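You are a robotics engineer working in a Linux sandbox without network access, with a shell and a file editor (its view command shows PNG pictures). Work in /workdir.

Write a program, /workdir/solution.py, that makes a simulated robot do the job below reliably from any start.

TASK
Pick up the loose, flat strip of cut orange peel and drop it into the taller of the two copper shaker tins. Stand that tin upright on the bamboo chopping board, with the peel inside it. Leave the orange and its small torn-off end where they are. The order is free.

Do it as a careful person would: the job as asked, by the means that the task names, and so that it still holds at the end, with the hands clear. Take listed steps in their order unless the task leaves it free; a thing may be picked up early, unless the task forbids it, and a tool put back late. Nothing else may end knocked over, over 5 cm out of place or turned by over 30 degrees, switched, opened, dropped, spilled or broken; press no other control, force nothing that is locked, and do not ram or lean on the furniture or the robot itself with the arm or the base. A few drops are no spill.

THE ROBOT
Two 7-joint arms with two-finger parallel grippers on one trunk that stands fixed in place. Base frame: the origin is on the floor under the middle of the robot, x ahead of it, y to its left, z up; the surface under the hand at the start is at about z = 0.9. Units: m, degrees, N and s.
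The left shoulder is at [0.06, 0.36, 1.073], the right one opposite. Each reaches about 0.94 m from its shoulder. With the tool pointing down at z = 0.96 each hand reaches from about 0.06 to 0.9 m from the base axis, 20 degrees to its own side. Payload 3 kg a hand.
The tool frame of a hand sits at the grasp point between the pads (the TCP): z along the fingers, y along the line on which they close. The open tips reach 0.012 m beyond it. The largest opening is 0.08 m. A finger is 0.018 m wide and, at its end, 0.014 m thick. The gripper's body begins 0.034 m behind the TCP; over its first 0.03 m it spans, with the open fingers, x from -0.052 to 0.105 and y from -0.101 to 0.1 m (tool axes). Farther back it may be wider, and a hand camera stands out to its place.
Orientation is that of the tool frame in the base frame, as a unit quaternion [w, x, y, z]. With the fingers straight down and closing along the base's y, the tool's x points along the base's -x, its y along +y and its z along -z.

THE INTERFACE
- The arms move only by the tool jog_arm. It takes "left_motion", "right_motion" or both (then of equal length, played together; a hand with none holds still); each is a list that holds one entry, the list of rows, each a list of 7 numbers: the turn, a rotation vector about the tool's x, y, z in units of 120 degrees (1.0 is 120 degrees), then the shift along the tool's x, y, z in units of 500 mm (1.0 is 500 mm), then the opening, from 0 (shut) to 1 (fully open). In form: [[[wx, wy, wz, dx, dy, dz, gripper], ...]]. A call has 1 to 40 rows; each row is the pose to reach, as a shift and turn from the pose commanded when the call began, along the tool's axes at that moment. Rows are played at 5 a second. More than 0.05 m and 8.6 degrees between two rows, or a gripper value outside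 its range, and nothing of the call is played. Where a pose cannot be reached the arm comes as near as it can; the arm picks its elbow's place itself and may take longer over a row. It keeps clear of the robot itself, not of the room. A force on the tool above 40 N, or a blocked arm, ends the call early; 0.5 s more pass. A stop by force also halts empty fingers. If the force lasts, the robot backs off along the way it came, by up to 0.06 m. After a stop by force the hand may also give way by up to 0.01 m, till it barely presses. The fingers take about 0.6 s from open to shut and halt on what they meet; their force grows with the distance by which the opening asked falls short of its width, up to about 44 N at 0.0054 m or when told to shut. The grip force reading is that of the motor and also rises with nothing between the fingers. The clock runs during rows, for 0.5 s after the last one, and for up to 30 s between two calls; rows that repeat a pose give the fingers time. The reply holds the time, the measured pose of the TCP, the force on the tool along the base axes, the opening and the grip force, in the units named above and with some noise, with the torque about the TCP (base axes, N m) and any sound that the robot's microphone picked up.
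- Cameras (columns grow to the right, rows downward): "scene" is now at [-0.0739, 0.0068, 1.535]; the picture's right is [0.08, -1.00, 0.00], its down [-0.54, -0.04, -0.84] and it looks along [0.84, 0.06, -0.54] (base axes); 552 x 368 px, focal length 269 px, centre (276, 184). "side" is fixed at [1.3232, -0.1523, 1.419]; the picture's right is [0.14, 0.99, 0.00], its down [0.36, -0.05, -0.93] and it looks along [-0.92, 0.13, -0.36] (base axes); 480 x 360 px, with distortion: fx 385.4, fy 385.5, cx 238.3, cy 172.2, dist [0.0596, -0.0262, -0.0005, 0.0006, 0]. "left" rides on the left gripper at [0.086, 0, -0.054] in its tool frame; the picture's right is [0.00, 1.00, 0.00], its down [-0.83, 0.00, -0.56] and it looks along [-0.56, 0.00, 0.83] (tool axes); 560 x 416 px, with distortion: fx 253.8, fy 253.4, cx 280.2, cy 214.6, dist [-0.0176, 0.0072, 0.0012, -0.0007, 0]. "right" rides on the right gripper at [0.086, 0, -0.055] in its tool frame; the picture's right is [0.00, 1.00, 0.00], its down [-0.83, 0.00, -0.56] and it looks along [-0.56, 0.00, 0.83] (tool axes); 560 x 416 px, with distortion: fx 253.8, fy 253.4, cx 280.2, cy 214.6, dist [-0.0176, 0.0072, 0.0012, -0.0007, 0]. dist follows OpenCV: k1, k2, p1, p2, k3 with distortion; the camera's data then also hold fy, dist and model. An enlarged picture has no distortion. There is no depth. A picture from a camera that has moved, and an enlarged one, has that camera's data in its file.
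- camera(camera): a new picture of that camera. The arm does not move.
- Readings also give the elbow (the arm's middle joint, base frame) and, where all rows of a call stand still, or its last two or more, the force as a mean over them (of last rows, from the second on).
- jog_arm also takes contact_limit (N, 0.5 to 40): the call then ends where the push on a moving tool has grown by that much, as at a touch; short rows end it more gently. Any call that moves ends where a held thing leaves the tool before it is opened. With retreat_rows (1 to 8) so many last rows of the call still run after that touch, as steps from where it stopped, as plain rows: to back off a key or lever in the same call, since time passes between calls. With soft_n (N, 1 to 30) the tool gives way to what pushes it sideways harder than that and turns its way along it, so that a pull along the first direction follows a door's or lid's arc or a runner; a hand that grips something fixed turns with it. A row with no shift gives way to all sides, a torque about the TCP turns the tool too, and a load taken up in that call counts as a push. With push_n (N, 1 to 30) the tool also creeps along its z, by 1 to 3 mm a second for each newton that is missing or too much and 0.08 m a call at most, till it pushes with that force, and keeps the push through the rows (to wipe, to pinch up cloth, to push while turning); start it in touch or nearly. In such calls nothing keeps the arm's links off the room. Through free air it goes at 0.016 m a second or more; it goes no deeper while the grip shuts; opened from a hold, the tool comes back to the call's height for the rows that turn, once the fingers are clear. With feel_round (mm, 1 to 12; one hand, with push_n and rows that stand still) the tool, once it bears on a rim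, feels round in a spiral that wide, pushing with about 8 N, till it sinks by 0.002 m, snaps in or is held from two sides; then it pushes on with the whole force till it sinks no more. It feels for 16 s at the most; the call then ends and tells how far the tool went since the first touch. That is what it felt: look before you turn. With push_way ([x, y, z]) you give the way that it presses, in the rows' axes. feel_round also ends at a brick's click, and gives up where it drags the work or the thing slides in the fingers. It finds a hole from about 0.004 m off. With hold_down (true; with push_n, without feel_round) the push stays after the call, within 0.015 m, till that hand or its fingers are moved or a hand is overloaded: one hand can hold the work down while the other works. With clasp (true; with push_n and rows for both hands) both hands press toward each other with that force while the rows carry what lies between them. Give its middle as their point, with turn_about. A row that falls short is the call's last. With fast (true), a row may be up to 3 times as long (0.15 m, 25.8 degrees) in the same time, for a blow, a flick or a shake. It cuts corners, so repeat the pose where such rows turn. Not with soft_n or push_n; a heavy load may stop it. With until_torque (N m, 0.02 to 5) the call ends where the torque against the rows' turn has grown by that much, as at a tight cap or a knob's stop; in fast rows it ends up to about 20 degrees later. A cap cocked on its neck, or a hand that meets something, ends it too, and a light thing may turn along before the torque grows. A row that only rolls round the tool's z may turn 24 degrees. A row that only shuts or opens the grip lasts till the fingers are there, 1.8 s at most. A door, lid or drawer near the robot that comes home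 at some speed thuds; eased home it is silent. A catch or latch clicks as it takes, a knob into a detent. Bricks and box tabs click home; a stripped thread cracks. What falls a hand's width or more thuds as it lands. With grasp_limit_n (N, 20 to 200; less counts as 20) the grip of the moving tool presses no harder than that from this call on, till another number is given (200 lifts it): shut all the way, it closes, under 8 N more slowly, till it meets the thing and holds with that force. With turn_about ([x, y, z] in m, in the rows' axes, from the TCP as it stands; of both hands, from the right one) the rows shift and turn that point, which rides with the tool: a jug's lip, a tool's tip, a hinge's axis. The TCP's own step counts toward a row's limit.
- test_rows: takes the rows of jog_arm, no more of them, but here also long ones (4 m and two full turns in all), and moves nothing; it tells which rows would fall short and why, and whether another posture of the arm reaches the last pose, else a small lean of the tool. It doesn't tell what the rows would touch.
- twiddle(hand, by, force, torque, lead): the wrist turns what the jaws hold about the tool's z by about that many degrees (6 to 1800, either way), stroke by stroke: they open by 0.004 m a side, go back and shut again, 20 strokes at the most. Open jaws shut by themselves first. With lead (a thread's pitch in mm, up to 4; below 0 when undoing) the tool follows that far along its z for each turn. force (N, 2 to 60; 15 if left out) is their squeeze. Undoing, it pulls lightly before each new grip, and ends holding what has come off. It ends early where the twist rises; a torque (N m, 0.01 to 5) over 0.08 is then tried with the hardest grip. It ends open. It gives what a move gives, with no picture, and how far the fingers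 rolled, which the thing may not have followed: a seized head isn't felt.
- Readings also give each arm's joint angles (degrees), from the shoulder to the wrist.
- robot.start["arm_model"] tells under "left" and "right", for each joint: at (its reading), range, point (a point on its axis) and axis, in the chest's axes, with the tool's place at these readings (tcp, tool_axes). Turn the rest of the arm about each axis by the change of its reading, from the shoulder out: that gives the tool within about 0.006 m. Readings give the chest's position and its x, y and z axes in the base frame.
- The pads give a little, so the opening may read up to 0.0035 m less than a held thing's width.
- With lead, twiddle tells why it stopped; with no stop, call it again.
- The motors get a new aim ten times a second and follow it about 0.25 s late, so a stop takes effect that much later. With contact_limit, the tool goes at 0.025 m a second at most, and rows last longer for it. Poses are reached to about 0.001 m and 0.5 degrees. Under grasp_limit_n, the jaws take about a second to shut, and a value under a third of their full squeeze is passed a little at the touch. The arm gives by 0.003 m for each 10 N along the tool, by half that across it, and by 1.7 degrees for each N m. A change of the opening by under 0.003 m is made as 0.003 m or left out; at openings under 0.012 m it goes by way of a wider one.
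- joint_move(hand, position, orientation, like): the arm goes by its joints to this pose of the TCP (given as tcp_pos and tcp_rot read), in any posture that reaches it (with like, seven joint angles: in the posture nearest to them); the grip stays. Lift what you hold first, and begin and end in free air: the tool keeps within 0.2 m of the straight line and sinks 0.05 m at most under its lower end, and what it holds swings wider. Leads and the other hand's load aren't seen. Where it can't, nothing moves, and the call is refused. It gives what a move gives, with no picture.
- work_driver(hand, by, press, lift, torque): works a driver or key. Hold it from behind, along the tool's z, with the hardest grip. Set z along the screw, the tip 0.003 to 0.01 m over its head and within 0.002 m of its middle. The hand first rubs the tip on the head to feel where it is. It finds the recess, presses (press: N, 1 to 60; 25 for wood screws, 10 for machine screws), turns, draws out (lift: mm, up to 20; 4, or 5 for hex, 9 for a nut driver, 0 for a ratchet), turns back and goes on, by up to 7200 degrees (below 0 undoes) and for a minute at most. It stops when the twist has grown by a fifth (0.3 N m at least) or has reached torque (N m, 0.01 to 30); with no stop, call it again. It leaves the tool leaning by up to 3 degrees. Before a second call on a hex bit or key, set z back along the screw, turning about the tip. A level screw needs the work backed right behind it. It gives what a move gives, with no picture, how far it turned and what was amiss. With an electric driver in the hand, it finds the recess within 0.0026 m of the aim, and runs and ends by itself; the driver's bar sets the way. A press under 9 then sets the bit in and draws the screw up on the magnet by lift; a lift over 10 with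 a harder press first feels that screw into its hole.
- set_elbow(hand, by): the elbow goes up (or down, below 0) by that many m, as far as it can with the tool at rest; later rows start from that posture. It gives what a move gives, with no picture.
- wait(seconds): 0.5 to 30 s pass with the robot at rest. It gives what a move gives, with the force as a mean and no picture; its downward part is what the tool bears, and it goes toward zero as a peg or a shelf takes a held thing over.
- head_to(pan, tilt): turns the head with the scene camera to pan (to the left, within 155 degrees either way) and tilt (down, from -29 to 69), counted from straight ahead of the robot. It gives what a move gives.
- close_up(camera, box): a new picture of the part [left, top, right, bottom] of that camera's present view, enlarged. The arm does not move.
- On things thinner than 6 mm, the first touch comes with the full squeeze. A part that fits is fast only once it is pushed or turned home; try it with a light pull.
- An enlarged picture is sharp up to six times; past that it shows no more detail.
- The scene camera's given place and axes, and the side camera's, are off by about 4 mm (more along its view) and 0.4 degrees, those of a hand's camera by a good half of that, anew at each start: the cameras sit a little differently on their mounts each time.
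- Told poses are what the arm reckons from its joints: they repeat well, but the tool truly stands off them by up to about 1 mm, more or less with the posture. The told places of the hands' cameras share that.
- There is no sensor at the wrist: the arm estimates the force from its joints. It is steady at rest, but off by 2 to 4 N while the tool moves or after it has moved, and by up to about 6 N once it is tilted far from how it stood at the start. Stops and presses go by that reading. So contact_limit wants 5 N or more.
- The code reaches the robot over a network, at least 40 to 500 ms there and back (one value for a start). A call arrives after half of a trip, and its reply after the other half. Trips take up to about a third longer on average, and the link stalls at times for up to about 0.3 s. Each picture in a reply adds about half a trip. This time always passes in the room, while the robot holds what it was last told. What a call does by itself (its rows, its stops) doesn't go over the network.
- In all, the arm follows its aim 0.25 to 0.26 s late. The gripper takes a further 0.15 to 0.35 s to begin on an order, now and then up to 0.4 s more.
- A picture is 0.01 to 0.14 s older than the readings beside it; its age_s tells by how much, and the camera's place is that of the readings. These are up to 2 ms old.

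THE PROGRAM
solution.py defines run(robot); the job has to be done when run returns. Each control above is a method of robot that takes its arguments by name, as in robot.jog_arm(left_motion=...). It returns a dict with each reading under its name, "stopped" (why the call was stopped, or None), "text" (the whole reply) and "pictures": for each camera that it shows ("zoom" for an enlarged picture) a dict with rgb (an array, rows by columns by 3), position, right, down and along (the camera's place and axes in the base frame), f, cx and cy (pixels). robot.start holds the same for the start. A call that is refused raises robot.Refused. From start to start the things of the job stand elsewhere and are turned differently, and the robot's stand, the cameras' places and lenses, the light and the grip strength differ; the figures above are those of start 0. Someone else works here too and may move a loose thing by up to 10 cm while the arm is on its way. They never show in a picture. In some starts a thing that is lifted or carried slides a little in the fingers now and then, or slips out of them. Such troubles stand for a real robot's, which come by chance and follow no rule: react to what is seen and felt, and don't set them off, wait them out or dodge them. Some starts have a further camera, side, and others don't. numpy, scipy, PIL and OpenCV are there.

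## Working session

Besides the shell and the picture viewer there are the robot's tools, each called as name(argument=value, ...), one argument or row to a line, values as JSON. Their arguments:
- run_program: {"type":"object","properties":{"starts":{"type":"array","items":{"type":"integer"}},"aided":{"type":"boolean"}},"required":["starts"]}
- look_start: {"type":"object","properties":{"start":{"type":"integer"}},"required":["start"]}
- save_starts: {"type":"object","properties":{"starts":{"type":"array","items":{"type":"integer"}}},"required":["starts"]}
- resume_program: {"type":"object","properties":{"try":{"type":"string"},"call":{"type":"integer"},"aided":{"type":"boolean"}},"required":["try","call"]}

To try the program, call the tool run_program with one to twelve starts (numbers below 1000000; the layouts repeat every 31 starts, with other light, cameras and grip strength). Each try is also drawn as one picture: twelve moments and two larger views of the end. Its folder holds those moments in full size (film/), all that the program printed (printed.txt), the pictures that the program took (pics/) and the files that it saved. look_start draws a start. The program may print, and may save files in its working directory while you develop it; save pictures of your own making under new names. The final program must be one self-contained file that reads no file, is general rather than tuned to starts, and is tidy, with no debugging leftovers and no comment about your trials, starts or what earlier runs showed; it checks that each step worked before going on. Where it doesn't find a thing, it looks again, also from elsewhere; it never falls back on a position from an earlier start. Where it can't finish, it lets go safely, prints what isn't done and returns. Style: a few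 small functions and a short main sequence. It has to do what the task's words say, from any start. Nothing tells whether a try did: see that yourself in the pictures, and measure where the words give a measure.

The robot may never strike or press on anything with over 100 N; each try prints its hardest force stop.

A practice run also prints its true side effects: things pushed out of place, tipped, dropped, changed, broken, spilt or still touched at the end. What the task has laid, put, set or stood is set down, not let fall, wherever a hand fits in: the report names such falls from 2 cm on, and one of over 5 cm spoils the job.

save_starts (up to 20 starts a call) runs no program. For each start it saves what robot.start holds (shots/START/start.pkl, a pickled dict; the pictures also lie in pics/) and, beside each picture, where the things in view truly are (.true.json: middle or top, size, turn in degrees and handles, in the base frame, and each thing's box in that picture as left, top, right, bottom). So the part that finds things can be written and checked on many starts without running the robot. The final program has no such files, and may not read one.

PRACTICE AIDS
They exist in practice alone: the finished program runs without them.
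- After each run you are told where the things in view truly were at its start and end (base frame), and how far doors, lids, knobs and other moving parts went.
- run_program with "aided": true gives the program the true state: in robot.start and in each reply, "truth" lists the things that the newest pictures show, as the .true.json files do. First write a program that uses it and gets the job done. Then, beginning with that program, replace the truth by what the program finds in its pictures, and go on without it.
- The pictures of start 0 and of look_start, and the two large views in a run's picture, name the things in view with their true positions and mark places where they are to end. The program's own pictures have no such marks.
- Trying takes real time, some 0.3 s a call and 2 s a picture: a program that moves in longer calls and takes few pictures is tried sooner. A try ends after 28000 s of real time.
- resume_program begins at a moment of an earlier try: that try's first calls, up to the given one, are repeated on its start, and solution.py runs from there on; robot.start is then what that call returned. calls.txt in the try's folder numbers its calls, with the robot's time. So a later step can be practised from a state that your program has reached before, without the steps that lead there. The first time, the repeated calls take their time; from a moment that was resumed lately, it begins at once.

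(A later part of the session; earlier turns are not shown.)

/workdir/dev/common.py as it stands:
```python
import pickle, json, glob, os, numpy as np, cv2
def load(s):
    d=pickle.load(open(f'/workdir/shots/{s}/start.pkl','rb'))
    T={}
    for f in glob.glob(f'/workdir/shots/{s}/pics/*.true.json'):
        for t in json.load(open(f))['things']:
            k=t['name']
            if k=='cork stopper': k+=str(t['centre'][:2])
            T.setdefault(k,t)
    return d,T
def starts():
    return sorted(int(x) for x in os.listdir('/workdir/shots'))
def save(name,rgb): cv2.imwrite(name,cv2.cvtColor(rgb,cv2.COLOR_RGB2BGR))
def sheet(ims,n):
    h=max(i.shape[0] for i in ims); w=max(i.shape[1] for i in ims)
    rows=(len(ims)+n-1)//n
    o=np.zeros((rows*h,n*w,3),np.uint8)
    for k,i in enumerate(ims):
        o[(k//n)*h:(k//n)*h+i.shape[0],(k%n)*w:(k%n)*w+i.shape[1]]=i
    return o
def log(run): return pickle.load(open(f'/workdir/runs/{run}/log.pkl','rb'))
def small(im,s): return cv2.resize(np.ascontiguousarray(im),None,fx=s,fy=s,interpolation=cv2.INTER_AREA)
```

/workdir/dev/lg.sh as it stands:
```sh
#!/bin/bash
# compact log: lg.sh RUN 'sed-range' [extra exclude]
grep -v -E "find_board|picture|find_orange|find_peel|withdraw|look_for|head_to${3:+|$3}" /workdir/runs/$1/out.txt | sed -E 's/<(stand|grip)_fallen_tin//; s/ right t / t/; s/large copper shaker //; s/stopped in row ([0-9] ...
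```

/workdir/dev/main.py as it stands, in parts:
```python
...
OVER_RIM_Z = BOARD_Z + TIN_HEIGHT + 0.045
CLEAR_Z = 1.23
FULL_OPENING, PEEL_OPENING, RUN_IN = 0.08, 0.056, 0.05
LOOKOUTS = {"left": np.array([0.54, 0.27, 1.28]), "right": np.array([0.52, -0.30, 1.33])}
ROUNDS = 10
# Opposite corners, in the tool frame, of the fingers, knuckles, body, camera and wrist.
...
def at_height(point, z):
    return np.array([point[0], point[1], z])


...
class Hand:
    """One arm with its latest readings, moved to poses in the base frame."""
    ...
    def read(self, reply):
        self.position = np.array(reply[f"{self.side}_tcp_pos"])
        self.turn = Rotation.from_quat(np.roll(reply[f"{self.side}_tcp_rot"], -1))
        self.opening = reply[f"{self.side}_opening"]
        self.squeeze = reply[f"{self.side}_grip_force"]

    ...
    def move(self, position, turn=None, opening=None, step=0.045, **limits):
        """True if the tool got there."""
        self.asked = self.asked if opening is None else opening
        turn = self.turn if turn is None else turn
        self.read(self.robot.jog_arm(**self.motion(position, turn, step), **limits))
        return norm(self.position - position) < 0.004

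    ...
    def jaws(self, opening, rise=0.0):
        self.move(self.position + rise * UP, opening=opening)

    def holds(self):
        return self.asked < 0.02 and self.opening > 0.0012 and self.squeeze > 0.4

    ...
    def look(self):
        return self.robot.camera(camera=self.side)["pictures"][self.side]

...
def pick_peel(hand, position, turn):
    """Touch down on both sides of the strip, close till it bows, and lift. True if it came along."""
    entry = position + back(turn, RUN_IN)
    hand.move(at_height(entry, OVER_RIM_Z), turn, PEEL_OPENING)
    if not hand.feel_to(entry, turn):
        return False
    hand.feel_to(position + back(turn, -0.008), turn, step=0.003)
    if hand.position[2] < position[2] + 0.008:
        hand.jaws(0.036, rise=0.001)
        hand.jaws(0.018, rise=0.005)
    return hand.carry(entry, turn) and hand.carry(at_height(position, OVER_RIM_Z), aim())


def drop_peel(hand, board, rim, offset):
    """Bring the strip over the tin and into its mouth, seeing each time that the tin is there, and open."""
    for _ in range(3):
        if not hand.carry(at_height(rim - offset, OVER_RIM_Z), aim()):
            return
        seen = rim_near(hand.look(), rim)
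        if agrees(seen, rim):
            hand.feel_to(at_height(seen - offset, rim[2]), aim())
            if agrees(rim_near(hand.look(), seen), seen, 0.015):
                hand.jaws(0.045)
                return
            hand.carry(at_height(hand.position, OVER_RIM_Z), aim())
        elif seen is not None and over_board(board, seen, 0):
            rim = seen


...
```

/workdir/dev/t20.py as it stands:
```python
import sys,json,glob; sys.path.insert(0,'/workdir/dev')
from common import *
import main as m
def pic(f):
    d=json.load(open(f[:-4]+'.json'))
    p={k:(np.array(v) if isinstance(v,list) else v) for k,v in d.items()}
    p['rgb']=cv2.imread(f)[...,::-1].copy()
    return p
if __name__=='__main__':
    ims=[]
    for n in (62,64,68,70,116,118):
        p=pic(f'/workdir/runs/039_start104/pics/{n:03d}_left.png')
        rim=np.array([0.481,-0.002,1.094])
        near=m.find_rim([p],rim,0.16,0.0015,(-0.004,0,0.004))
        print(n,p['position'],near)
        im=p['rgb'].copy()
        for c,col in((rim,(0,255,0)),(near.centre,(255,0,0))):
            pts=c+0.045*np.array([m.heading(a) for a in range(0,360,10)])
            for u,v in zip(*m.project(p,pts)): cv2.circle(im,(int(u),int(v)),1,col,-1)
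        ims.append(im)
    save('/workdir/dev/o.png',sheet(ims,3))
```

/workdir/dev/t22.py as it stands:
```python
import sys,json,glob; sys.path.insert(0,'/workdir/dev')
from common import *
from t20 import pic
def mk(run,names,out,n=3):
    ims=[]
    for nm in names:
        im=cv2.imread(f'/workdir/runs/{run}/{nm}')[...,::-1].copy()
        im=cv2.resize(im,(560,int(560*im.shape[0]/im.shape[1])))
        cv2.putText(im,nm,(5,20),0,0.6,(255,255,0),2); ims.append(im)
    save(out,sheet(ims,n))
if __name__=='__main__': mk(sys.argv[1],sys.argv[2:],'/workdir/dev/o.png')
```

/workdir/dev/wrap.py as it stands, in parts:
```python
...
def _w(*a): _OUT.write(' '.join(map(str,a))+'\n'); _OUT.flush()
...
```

```bash
cd /workdir; md5sum solution.py dev/main.py; W=200 dev/lg.sh 041_start120 1,150p
```

```text
6bdc23fab53a8fc78f760725aa5c228d  solution.py
ca4388ff39ca5357f2159aff881526a3  dev/main.py
 find_rim [ 0.495 -0.563 1.064] 0 0.28
 find_fallen_tin [ 0.669 -0.218 0.945] 15 0.75
 free_spot [0.546 0.097 0.918]
10 grip_fallen_tin t35.5 [0.6846, -0.2281, 1.2399] F [1.4, -0.5, 0.2] o 0.08 0.1 right hand out of reach, approached as far as the arm can: row 7 (row 7: the arm is stretched; short by 0.019 m and 0.0
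 find_fallen_tin [ 0.675 -0.2165 0.938 ] 15 0.8
12 grip_fallen_tin t40.3 [0.6049, -0.2354, 1.2299] F [2.3, -0.7, 0.4] o 0.08 0.1 
13 grip_fallen_tin t44.9 [0.604, -0.2352, 1.23] F [-0.5, -1.0, -0.3] o 0.08 0.0 
14 clasp_tin t47.5 [0.6039, -0.2352, 1.0322] F [1.6, -0.5, -2.9] o 0.08 0.0 
15 clasp_tin t50.0 [0.6041, -0.2352, 0.9962] F [0.6, -0.2, 0.0] o 0.08 0.1 STOP7 changed
16 clasp_tin t51.2 [0.6047, -0.2362, 0.9921] F [0.6, -0.8, 0.7] o 0.08 0.1 
 TRUTH tin [0.666, -0.223, 0.938] -> [0.666, -0.225, 0.938] 85
 TRUTH gilt glass mug [0.686, -0.295, 0.946] -> [0.69, -0.296, 0.946] 0
17 clasp_tin t55.9 [0.6052, -0.236, 0.957] F [0.7, -0.1, -0.4] o 0.08 0.0 STOP20 change
18 clasp_tin t57.3 [0.6055, -0.2353, 0.957] F [0.0, 0.3, 1.6] o 0.08 0.1 STOP4 changed
 TRUTH tin [0.666, -0.225, 0.938] -> [0.668, -0.219, 0.938] 85
19 clasp_tin t58.9 [0.6054, -0.2349, 0.9648] F [0.9, 0.6, 10.3] o 0.0524 27.0 
 TRUTH tin [0.668, -0.219, 0.938] -> [0.672, -0.218, 0.938] 85
20 grip_fallen_tin t60.1 [0.6059, -0.2346, 0.9716] F [-3.9, -1.7, 14.3] o 0.0369 8.4 STOP3 changed
21 grip_fallen_tin t60.8 [0.6059, -0.2351, 0.9779] F [-2.1, -1.4, 9.8] o 0.0 22.5 STOP1 changed
 TRUTH tin [0.673, -0.217, 0.938] -> [0.673, -0.221, 0.938] 85
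22 grip_fallen_tin t62.0 [0.6058, -0.2356, 0.9779] F [1.4, -1.4, -1.0] o 0.0 22.3 STOP2 changed
 TRUTH tin [0.673, -0.221, 0.938] -> [0.674, -0.223, 0.938] 85
23 grip_fallen_tin t64.0 [0.6058, -0.2355, 0.9778] F [1.1, -1.4, -1.2] o 0.08 0.1 
24 clasp_tin t65.3 [0.6061, -0.2357, 1.0491] F [-0.1, 0.3, -2.9] o 0.08 0.0 
25 clasp_tin t68.7 [0.6533, -0.2228, 1.0092] F [0.5, 1.1, -1.7] o 0.08 0.0 
26 clasp_tin t71.0 [0.6536, -0.2227, 1.0045] F [2.0, -1.1, 0.5] o 0.08 0.1 STOP8 changed
27 clasp_tin t72.9 [0.6536, -0.2228, 1.0042] F [1.8, 0.2, -0.4] o 0.08 0.0 STOP7 changed
28 let_go t74.1 [0.6527, -0.2228, 1.0042] F [1.5, -0.2, -0.6] o 0.08 0.2 
29 stand_fallen_tin t75.9 [0.6532, -0.2226, 1.0741] F [1.9, 2.2, 0.2] o 0.08 0.0 
30 stand_fallen_tin t77.7 [0.6527, -0.2233, 1.2308] F [-0.2, 0.8, -0.8] o 0.08 0.1 
31 stand_fallen_tin t82.3 [0.6531, -0.2227, 1.2297] F [-0.5, 0.8, -1.3] o 0.08 0.0 
 find_rim [ 0.567 -0.257 1.064] 0 0.27
 find_fallen_tin [ 0.678 -0.218 0.945] 12 0.75
 free_spot [0.546 0.093 0.918]
41 grip_fallen_tin t100.3 [0.6825, -0.2324, 1.2475] F [-0.2, -0.7, -0.1] o 0.08 0.0 right hand out of reach, approached as far as the arm can: row 6 (row 6: the arm is stretched; short by 0.005 m and 
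 find_fallen_tin [ 0.6825 -0.218 0.938 ] 12 0.84
43 grip_fallen_tin t105.0 [0.6108, -0.2337, 1.2305] F [-0.2, -1.1, 0.1] o 0.08 0.1 
44 grip_fallen_tin t109.6 [0.6115, -0.2334, 1.2296] F [2.9, -0.3, 0.0] o 0.08 0.0 
45 clasp_tin t112.2 [0.6119, -0.2323, 1.0319] F [-0.6, 0.0, 0.6] o 0.08 0.1 
46 clasp_tin t114.6 [0.6109, -0.2333, 0.9927] F [1.5, 0.5, -0.8] o 0.08 0.1 
47 clasp_tin t119.2 [0.6109, -0.2325, 0.9575] F [0.9, 0.8, 1.6] o 0.08 0.0 STOP20 change
48 clasp_tin t120.8 [0.611, -0.2327, 0.9574] F [0.9, 2.0, 2.5] o 0.08 0.1 STOP5 changed
 TRUTH tin [0.674, -0.223, 0.938] -> [0.674, -0.22, 0.938] 85
49 clasp_tin t122.9 [0.6105, -0.2335, 0.9584] F [1.2, 0.6, -0.7] o 0.06 27.3 
 TRUTH tin [0.674, -0.22, 0.938] -> [0.629, -0.228, 0.937] 85
50 grip_fallen_tin t126.0 [0.5636, -0.2432, 0.9678] F [-5.0, -3.7, 15.7] o 0.0456 10.2 STOP8 changed
 TRUTH tin [0.629, -0.228, 0.937] -> [0.632, -0.228, 0.937] 85
51 grip_fallen_tin t126.8 [0.5654, -0.2429, 0.9755] F [-0.7, -1.7, 11.8] o 0.0221 7.1 STOP1 changed
 TRUTH tin [0.632, -0.228, 0.937] -> [0.631, -0.224, 0.938] 85
52 grip_fallen_tin t127.5 [0.5664, -0.2424, 0.9779] F [-0.1, -0.9, 3.8] o 0.0 21.5 STOP1 changed
 TRUTH tin [0.631, -0.224, 0.938] -> [0.632, -0.227, 0.938] 85
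53 grip_fallen_tin t128.6 [0.567, -0.2417, 0.9774] F [0.2, -2.3, 1.0] o 0.0 21.6 STOP2 changed
54 grip_fallen_tin t130.4 [0.5676, -0.2417, 0.9777] F [1.2, -0.5, -0.4] o 0.0796 0.2 
55 clasp_tin t131.8 [0.5673, -0.2416, 1.0547] F [0.0, 1.0, -1.1] o 0.0796 0.0 
56 clasp_tin t135.2 [0.6169, -0.2308, 1.0153] F [-1.2, -1.2, 1.1] o 0.0796 0.0 
 TRUTH gilt glass mug [0.692, -0.296, 0.946] -> [0.696, -0.297, 0.946] 0
57 clasp_tin t140.3 [0.6166, -0.231, 0.9718] F [0.9, 1.5, -0.6] o 0.0796 0.2 STOP23 change
58 clasp_tin t142.8 [0.6171, -0.2305, 0.9576] F [0.1, 0.3, 0.3] o 0.0796 0.0 STOP9 changed
59 clasp_tin t144.3 [0.6172, -0.2308, 0.9572] F [0.7, 0.5, -0.2] o 0.0796 0.1 STOP4 changed
60 clasp_tin t145.9 [0.6165, -0.2309, 0.9587] F [0.2, 0.1, -0.3] o 0.0703 28.0 
 TRUTH tin [0.633, -0.227, 0.939] -> [0.633, -0.227, 0.96] 85
61 stand_fallen_tin t147.1 [0.6162, -0.2311, 0.9797] F [-0.1, -1.0, -4.3] o 0.0703 27.9 
 TRUTH tin [0.633, -0.227, 0.96] -> [0.641, -0.226, 0.938] 85
62 stand_fallen_tin t148.8 [0.6162, -0.2312, 1.0639] F [-1.3, 0.1, 1.4] o 0.0175 0.1 STOP6 held thing left the tool;
63 let_go t150.8 [0.6164, -0.2312, 1.0639] F [-1.6, 0.9, 0.2] o 0.0799 0.1 
64 stand_fallen_tin t152.6 [0.6157, -0.2315, 1.134] F [1.3, -0.9, -0.8] o 0.0799 0.1 
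65 stand_fallen_tin t154.0 [0.6158, -0.2318, 1.2295] F [0.8, -0.8, -1.0] o 0.0799 0.0 
66 stand_fallen_tin t158.6 [0.616, -0.2316, 1.2299] F [0.0, -2.1, 0.4] o 0.0799 0.0 
 find_rim [ 0.558 -0.251 1.064] 0 0.31
 find_fallen_tin [ 0.648 -0.221 0.945] 12 0.78
 free_spot [0.546 0.093 0.918]
76 grip_fallen_tin t176.2 [0.6878, -0.2209, 1.2293] F [-1.5, -0.7, -1.7] o 0.0799 0.1 
 find_fallen_tin [ 0.6465 -0.221 0.938 ] 12 0.82
78 grip_fallen_tin t181.0 [0.5748, -0.2371, 1.2309] F [-0.2, -0.7, 3.3] o 0.0799 0.0 
79 grip_fallen_tin t185.6 [0.5762, -0.2355, 1.2302] F [-2.7, -1.0, 0.4] o 0.0799 0.0 
80 clasp_tin t188.2 [0.5762, -0.2358, 1.0318] F [1.4, -1.5, 0.2] o 0.0799 0.1 
81 clasp_tin t190.6 [0.5753, -0.2358, 0.9925] F [-0.6, -1.2, 1.0] o 0.0799 0.1 
82 clasp_tin t197.2 [0.5754, -0.2362, 0.9317] F [2.1, 0.5, -0.2] o 0.0799 0.0 STOP30 change
83 clasp_tin t198.5 [0.5756, -0.2362, 0.9317] F [0.2, -1.5, -0.8] o 0.0799 0.1 STOP3 changed
 TRUTH tin [0.641, -0.226, 0.938] -> [0.64, -0.223, 0.938] 86
84 clasp_tin t200.1 [0.575, -0.2364, 0.9327] F [1.1, -1.2, -1.5] o 0.0655 28.3 
 TRUTH tin [0.64, -0.223, 0.938] -> [0.592, -0.233, 0.938] 86
85 grip_fallen_tin t203.0 [0.5261, -0.2465, 0.9335] F [2.6, 0.1, -0.8] o 0.0655 27.7 
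86 grip_fallen_tin t204.4 [0.5261, -0.2464, 0.9334] F [2.6, 0.3, -0.8] o 0.08 0.1 
87 clasp_tin t206.2 [0.5255, -0.2469, 1.0367] F [1.0, 0.6, 0.3] o 0.08 0.1 
88 clasp_tin t209.6 [0.5754, -0.235, 0.9977] F [-1.2, 0.2, 0.8] o 0.08 0.0 
89 clasp_tin t215.9 [0.5759, -0.2359, 0.9402] F [1.1, -0.2, 0.9] o 0.08 0.0 STOP29 change
90 clasp_tin t217.2 [0.5762, -0.2358, 0.9402] F [0.3, 1.1, 0.2] o 0.08 0.0 STOP4 changed
 TRUTH tin [0.592, -0.234, 0.938] -> [0.592, -0.232, 0.939] 85
91 clasp_tin t218.8 [0.5757, -0.2361, 0.9417] F [1.9, 0.9, -1.6] o 0.0742 28.3 
 TRUTH tin [0.592, -0.232, 0.939] -> [0.592, -0.232, 0.96] 85
92 stand_fallen_tin t220.0 [0.5755, -0.236, 0.9624] F [-0.5, 1.7, -3.5] o 0.0742 28.2 
 TRUTH tin [0.592, -0.232, 0.96] -> [0.589, -0.231, 0.938] 85
93 stand_fallen_tin t222.0 [0.5757, -0.2361, 1.0838] F [0.2, 0.9, 0.1] o 0.0461 0.1 STOP7 held thing left the tool;
94 let_go t224.0 [0.5757, -0.2359, 1.0843] F [0.0, 0.7, -0.1] o 0.08 0.1 
95 stand_fallen_tin t225.8 [0.5752, -0.236, 1.1541] F [1.7, -0.5, -1.3] o 0.08 0.1 
96 stand_fallen_tin t227.0 [0.5759, -0.2367, 1.2293] F [1.3, 0.1, 0.6] o 0.08 0.1 
97 stand_fallen_tin t231.6 [0.5754, -0.2363, 1.2298] F [-1.0, 2.1, 0.3] o 0.08 0.1 
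 find_rim [ 0.492 -0.563 1.064] 0 0.28
 find_fallen_tin [ 0.6 -0.224 0.945] 12 0.86
 free_spot [0.546 0.097 0.918]
107 grip_fallen_tin t248.4 [0.6398, -0.2249, 1.2308] F [0.7, -0.5, 0.5] o 0.08 0.0 
 find_fallen_tin [ 0.594 -0.2255 0.938 ] 12 0.8
109 grip_fallen_tin t253.2 [0.5227, -0.2413, 1.2294] F [-1.4, -2.9, -1.1] o 0.08 0.0 
110 grip_fallen_tin t257.8 [0.5231, -0.2401, 1.23] F [1.2, -0.7, 0.2] o 0.08 0.0 
111 clasp_tin t260.4 [0.5233, -0.2401, 1.0323] F [2.4, 0.0, 0.4] o 0.08 0.1 
112 clasp_tin t262.8 [0.5227, -0.2404, 0.9924] F [0.8, 0.7, 0.2] o 0.08 0.1 
 TRUTH tin [0.589, -0.231, 0.938] -> [0.589, -0.233, 0.938] 85
113 clasp_tin t269.6 [0.5233, -0.2402, 0.9318] F [1.1, -0.2, 0.1] o 0.08 0.0 STOP31 change
114 clasp_tin t270.8 [0.5229, -0.24, 0.9319] F [0.8, -0.3, -0.1] o 0.08 0.1 STOP3 changed
 TRUTH tin [0.59, -0.233, 0.938] -> [0.589, -0.229, 0.938] 86
115 clasp_tin t272.9 [0.5226, -0.2402, 0.9333] F [1.2, -0.4, -1.3] o 0.0653 28.0 
 TRUTH tin [0.589, -0.229, 0.938] -> [0.541, -0.239, 0.938] 86
116 grip_fallen_tin t275.8 [0.474, -0.2505, 0.9331] F [0.7, 0.6, 0.1] o 0.0653 27.5 
117 grip_fallen_tin t277.4 [0.4741, -0.2505, 0.9331] F [1.0, 0.7, 0.4] o 0.08 0.1 
118 clasp_tin t279.2 [0.4735, -0.2505, 1.0365] F [0.1, -1.6, -1.8] o 0.08 0.1 
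119 clasp_tin t282.6 [0.5226, -0.2415, 0.9959] F [-0.4, -2.1, 2.6] o 0.08 0.0 
120 clasp_tin t288.7 [0.5229, -0.2403, 0.94] F [-1.7, -1.6, 2.1] o 0.08 0.1 STOP27 change
121 clasp_tin t290.0 [0.5232, -0.2403, 0.94] F [-0.3, -1.8, 1.4] o 0.08 0.0 STOP4 changed
 TRUTH tin [0.542, -0.239, 0.938] -> [0.541, -0.237, 0.939] 85
122 clasp_tin t292.1 [0.5228, -0.2404, 0.9415] F [-0.8, -2.0, -2.5] o 0.074 27.8 
 TRUTH tin [0.541, -0.237, 0.939] -> [0.544, -0.236, 0.958] 87
123 stand_fallen_tin t293.3 [0.5227, -0.2405, 0.962] F [2.3, 2.0, -2.8] o 0.0735 26.4 
 TRUTH tin [0.544, -0.236, 0.958] -> [0.542, -0.237, 1.225] 87
124 stand_fallen_tin t296.8 [0.5215, -0.2414, 1.2294] F [1.1, 0.3, -3.7] o 0.0735 26.6 
 TRUTH tin [0.542, -0.237, 1.225] -> [0.547, 0.076, 1.227] 87
125 stand_fallen_tin t301.4 [0.5469, 0.0976, 1.2311] F [-0.8, -1.2, -2.5] o 0.0735 26.1 
 TRUTH tin [0.547, 0.076, 1.227] -> [0.551, 0.096, 1.172] 1
126 stand_fallen_tin t306.2 [0.5459, 0.0966, 1.1509] F [3.0, 0.5, -2.2] o 0.0735 26.4 
 TRUTH tin [0.551, 0.096, 1.172] -> [0.552, 0.096, 1.033] 1
127 stand_fallen_tin t308.2 [0.5457, 0.0965, 1.0122] F [1.6, 0.2, -2.2] o 0.0735 26.7 
 TRUTH tin [0.552, 0.096, 1.033] -> [0.552, 0.096, 1.007] 1
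128 let_go t312.3 [0.5462, 0.0968, 0.9858] F [0.5, -0.2, 1.4] o 0.0735 26.3 STOP17 change
129 let_go t314.1 [0.5457, 0.0968, 0.9853] F [-0.1, -1.0, 0.9] o 0.0735 26.2 STOP6 changed
130 let_go t315.5 [0.5466, 0.0967, 0.9855] F [-0.9, -1.0, 1.4] o 0.08 0.0 
131 stand_fallen_tin t317.3 [0.4773, 0.1079, 0.9918] F [0.6, -0.7, 0.2] o 0.08 0.0 
132 stand_fallen_tin t319.5 [0.477, 0.1072, 1.2304] F [1.7, -0.5, -3.1] o 0.08 0.1 
133 stand_fallen_tin t324.3 [0.4766, 0.1074, 1.2298] F [1.0, -0.7, 0.4] o 0.08 0.0 
 find_rim [0.549 0.091 1.094] 0 0.81
140 test_rows peel_is_inside []
141 peel_is_inside left t 336.2 [0.6097, 0.0903, 1.1839] F [-0.9, 0.7, -0.9] o 0.08 0.1 
 find_rim [0.549 0.094 1.092] 0 0.93
147 test_rows plan_grasp<put_peel_in_tin []
148 test_rows plan_grasp<put_peel_in_tin []
 plan_grasp [0.7092 0.2036 0.932 ] [14. 25. 0.] 0.0013
149 pick_peel<put_peel_in_tin left t 343.2 [0.7244, 0.2052, 1.139] F [-1.1, 1.9, -0.3] o 0.056 0.1 left hand out of reach, approached as far as the arm can: row 3 (row 3: the arm is stretched; short b
150 pick_peel<put_peel_in_tin left t 351.0 [0.7305, 0.2083, 0.9772] F [-0.6, -0.2, -0.5] o 0.056 0.0 
151 pick_peel<put_peel_in_tin left t 356.7 [0.7093, 0.2041, 0.9337] F [-0.5, 0.3, 0.3] o 0.056 0.6 STOP25 changed
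152 pick_peel<put_peel_in_tin left t 358.1 [0.7092, 0.2042, 0.9337] F [0.2, 1.1, 0.3] o 0.056 0.1 STOP4 changed 
153 pick_peel<put_peel_in_tin left t 359.7 [0.7093, 0.2042, 0.9341] F [0.1, 0.8, 0.6] o 0.0365 1.6 
```

```bash
cd /workdir; python3 dev/t22.py 040_start120 pics/012_right.png pics/015_right.png pics/031_right.png pics/067_right.png pics/105_right.png pics/176_right.png
```

```text
(no output)
```

View /workdir/dev/o.png

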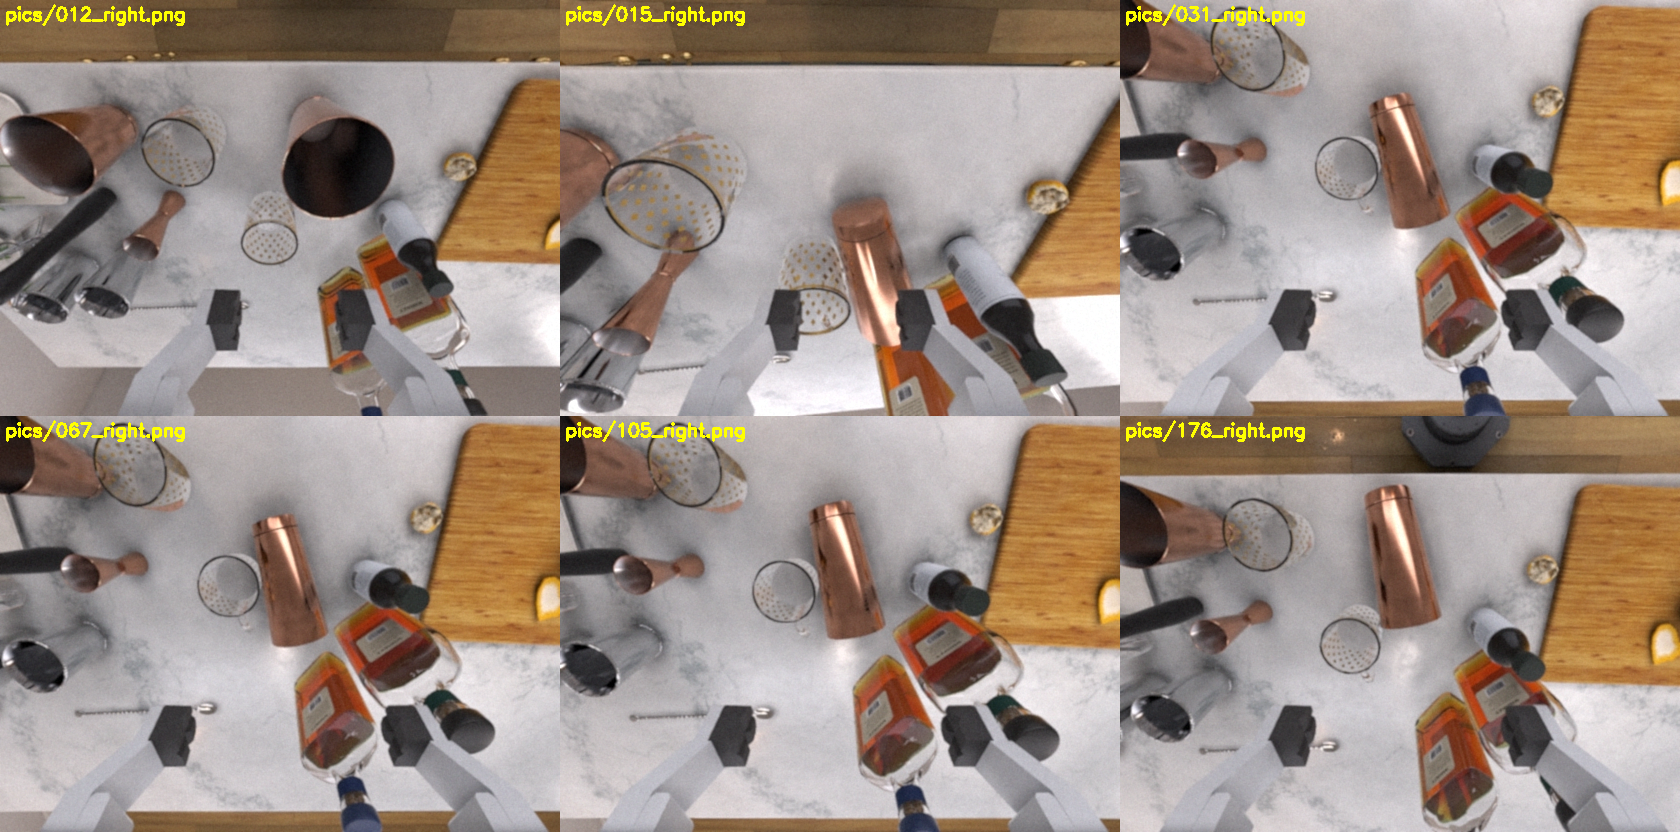

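```bash
cd /workdir; cat > dev/wedge.py <<'E'


_run2=_run
def _run(robot):
    left=Hand(robot,"left"); left.asked=0.018
    _w('start',left.position,left.opening,left.squeeze)
    left.jaws(0.045); left.look()
    left.jaws(0.018); left.look()
    _w('holds',left.holds())
    left.move(at_height(left.position,OVER_RIM_Z)); left.look()
    robot.start=robot.wait(seconds=0.5)
    _run2(robot)
E
cat dev/main.py dev/wrap.py dev/wedge.py > solution.py
```

```text
(no output)
```

resume_program(
  try="040_start104",
  call=51,
  aided=true,
)

```text
start 104: the program ran to its end; ended at 117 s after 18 calls; force stops 0; side effects: none; picture: runs/042_start104/film.png
truly, at the start (base frame, m): orange peel middle [0.651, 0.101, 0.923]; large copper shaker tin middle [0.505, -0.219, 0.988], turned -130.0 degrees; chopping board top [0.578, 0.092, 0.918], turned 88.0 degrees; cork stopper middle [0.7, -0.189, 1.158], turned 129.0 degrees; bitters cap middle [0.62, -0.196, 1.062], turned 112.0 degrees; cork stopper middle [0.804, -0.259, 1.158], turned 142.0 degrees; bitters bottle middle [0.62, -0.196, 0.984], turned 112.0 degrees; rye whiskey bottle middle [0.7, -0.189, 1.029], turned 129.0 degrees; gilt glass mug middle [0.636, -0.394, 0.946], turned 18.0 degrees; half-lifted orange peel middle [0.618, 0.113, 0.968], turned 90.0 degrees; part-peeled orange middle [0.591, 0.137, 0.955], turned 90.0 degrees; gilt rocks glass middle [0.485, -0.5, 0.946], turned 110.0 degrees; torn orange end middle [0.532, -0.117, 0.917], turned 90.0 degrees; wheat whiskey bottle middle [0.804, -0.259, 1.029], turned 142.0 degrees; tall copper jigger middle [0.6, -0.565, 0.961], turned 90.0 degrees
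truly, at the end (base frame, m): orange peel middle [0.492, -0.003, 0.953]; large copper shaker tin middle [0.481, -0.002, 1.007], turned -131.0 degrees; chopping board top [0.578, 0.092, 0.918], turned 88.0 degrees; cork stopper middle [0.7, -0.189, 1.158], turned 129.0 degrees; bitters cap middle [0.62, -0.196, 1.062], turned 112.0 degrees; cork stopper middle [0.804, -0.259, 1.158], turned 142.0 degrees; part-peeled orange middle [0.591, 0.137, 0.955], turned 90.0 degrees; half-lifted orange peel middle [0.618, 0.113, 0.968], turned 90.0 degrees; syrup pump middle [0.538, 0.6, 1.08], slid to -0.0 (shut 0.0, open 0.013); bitters bottle middle [0.62, -0.196, 0.984], turned 112.0 degrees; rye whiskey bottle middle [0.7, -0.189, 1.029], turned 129.0 degrees; bamboo chopping board middle [0.578, 0.092, 0.909], turned 88.0 degrees; gilt glass mug middle [0.636, -0.394, 0.946], turned 18.0 degrees; wheat whiskey bottle middle [0.804, -0.259, 1.029], turned 142.0 degrees; gilt rocks glass middle [0.485, -0.5, 0.946], turned 110.0 degrees
truly, parts that move: syrup pump slides from 0 (shut) to 13 (open) mm: -0 at the start, -0 to -0 on the way, -0 at the end
Done: the tall tin stands on the board with the peel inside it.
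```

```bash
cd /workdir; cp dev/main.py solution.py; cut -c1-220 runs/042_start104/out.txt | head -16; ls runs/042_start104/pics | grep png | tr '\n' ' '; python3 - <<'E'
import sys; sys.path.insert(0,'/workdir/dev')
from common import *
L=log('042_start104')
a=cv2.imread('/workdir/runs/040_start104/pics/064_left.png')[...,::-1]
save('/workdir/dev/o.png',sheet([a]+[l['pic']['rgb'] for l in L[:3]]+[L[-1]['pic']['rgb']],3))
E
```

```text
start [ 4.9180e-01 -7.0000e-04  1.0932e+00] 0.018 1.2
1  left t 96.0 [0.4918, -0.0007, 1.0934] F [-3.0, 0.4, 0.7] o 0.044 0.1  
2 picture 0 left 
3  left t 98.3 [0.4918, -0.0008, 1.0934] F [-3.0, 0.6, 0.6] o 0.018 0.0  
4 picture 1 left 
holds False
5  left t 99.9 [0.4913, -0.0006, 1.1393] F [-2.1, -1.5, -1.7] o 0.018 0.0  
6 picture 2 left 
7 wait  []
8 head_to survey []
9 withdraw<survey left t 105.6 [0.5393, 0.2705, 1.2799] F [-2.9, 0.9, 1.0] o 0.0801 0.0  
10 withdraw<survey right t 106.9 [0.5199, -0.3001, 1.3302] F [-0.3, 0.8, 0.5] o 0.0801 0.1  
11 picture 3 left survey
12 picture 4 right survey
13 picture 5 scene survey
    find_board [0.582 0.096 0.918] -2 0.85
066_left.png 069_left.png 071_left.png 073_left.png 080_left.png 081_right.png 082_scene.png 085_left.png 
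```

View /workdir/dev/o.png

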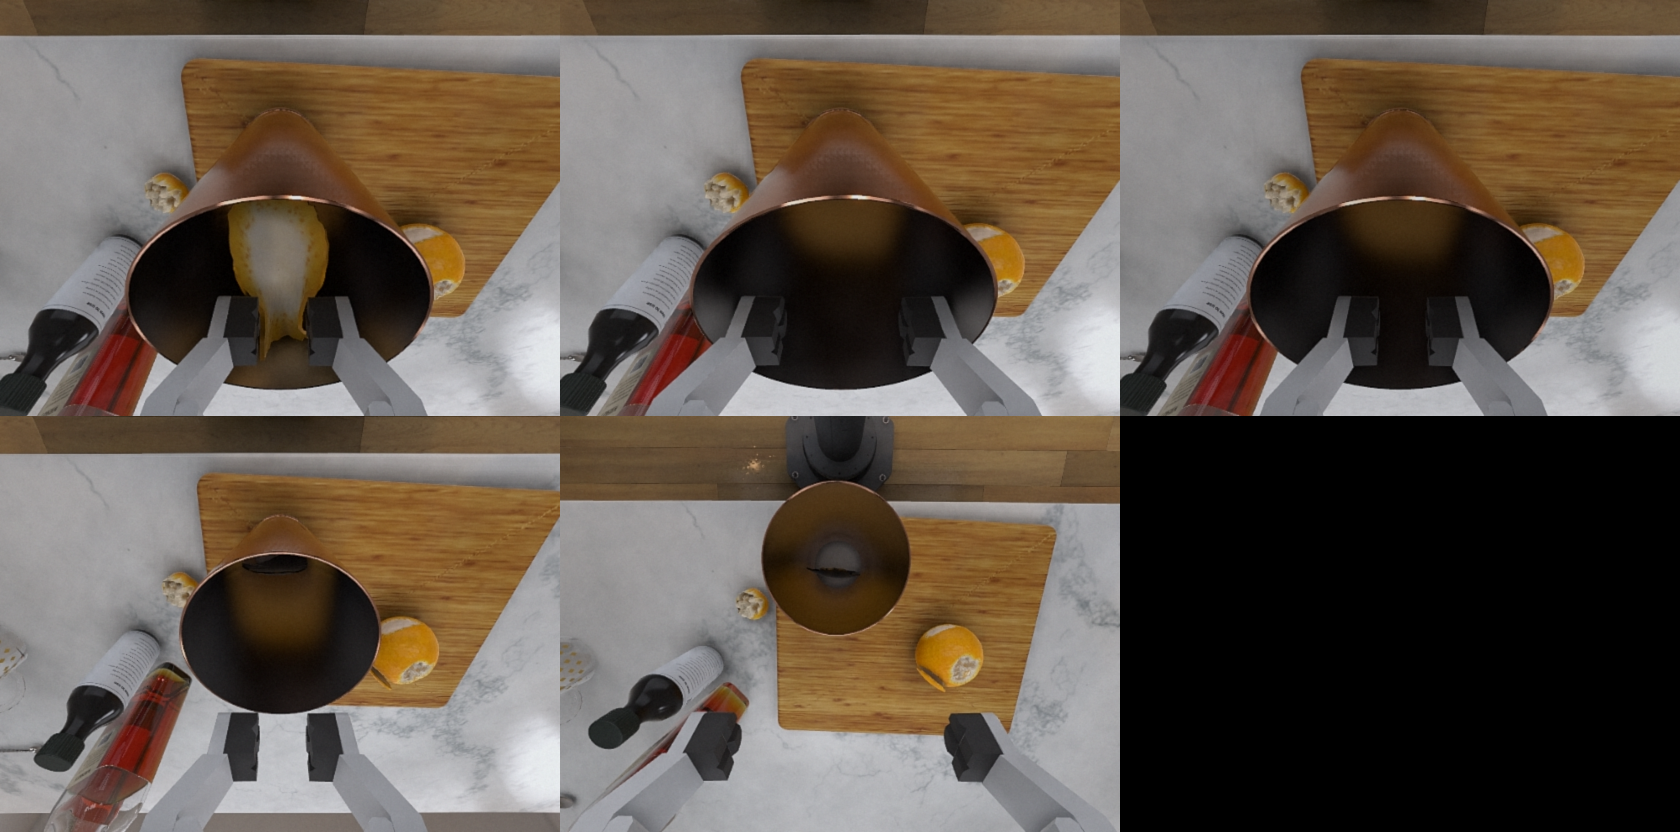

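```bash
cd /workdir; python3 - <<'E'
s=open('/workdir/dev/main.py').read()
def rep(a,b):
    global s
    assert s.count(a)==1,a
    s=s.replace(a,b)
rep("FULL_OPENING, PEEL_OPENING, RUN_IN = 0.08, 0.056, 0.05","FULL_OPENING, PEEL_OPENING, PEEL_GRIP, RUN_IN = 0.08, 0.056, 0.018, 0.05")
rep("hand.jaws(0.018, rise=0.005)","hand.jaws(PEEL_GRIP, rise=0.005)")
rep("""                hand.jaws(0.045)
""","""                hand.jaws(0.045)
                hand.jaws(PEEL_GRIP)  # spread fingers can hold the tin from inside
""")
rep("ROUNDS = 10","ROUNDS = 14")
open('/workdir/dev/main.py','w').write(s)
E
cp dev/main.py solution.py; python3 -c "import solution"; diff dev/main_v4.py solution.py; md5sum solution.py
```

```text
27c27
< FULL_OPENING, PEEL_OPENING, RUN_IN = 0.08, 0.056, 0.05
---
> FULL_OPENING, PEEL_OPENING, PEEL_GRIP, RUN_IN = 0.08, 0.056, 0.018, 0.05
29c29
< ROUNDS = 10
---
> ROUNDS = 14
357,358c357,361
<     """The middle of the rim as one close picture shows it, or None."""
<     near = find_rim([picture], rim, 0.16, 0.0015, (-0.004, 0, 0.004))
---
>     """The middle of the rim as one close picture shows it, or None.
> 
>     So near, a small error in the camera's place changes the rim's apparent size, hence the range of heights.
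>     """
>     near = find_rim([picture], rim, 0.16, 0.0015, np.linspace(-0.014, 0.014, 15))
511c514
<         hand.jaws(0.018, rise=0.005)
---
>         hand.jaws(PEEL_GRIP, rise=0.005)
523c526
<             if agrees(rim_near(hand.look(), seen), seen):
---
>             if agrees(rim_near(hand.look(), seen), seen, 0.015):
524a528
>                 hand.jaws(PEEL_GRIP)  # spread fingers can hold the tin from inside
2d9c86b4200a4b3706b8686f2634cdec  solution.py
```

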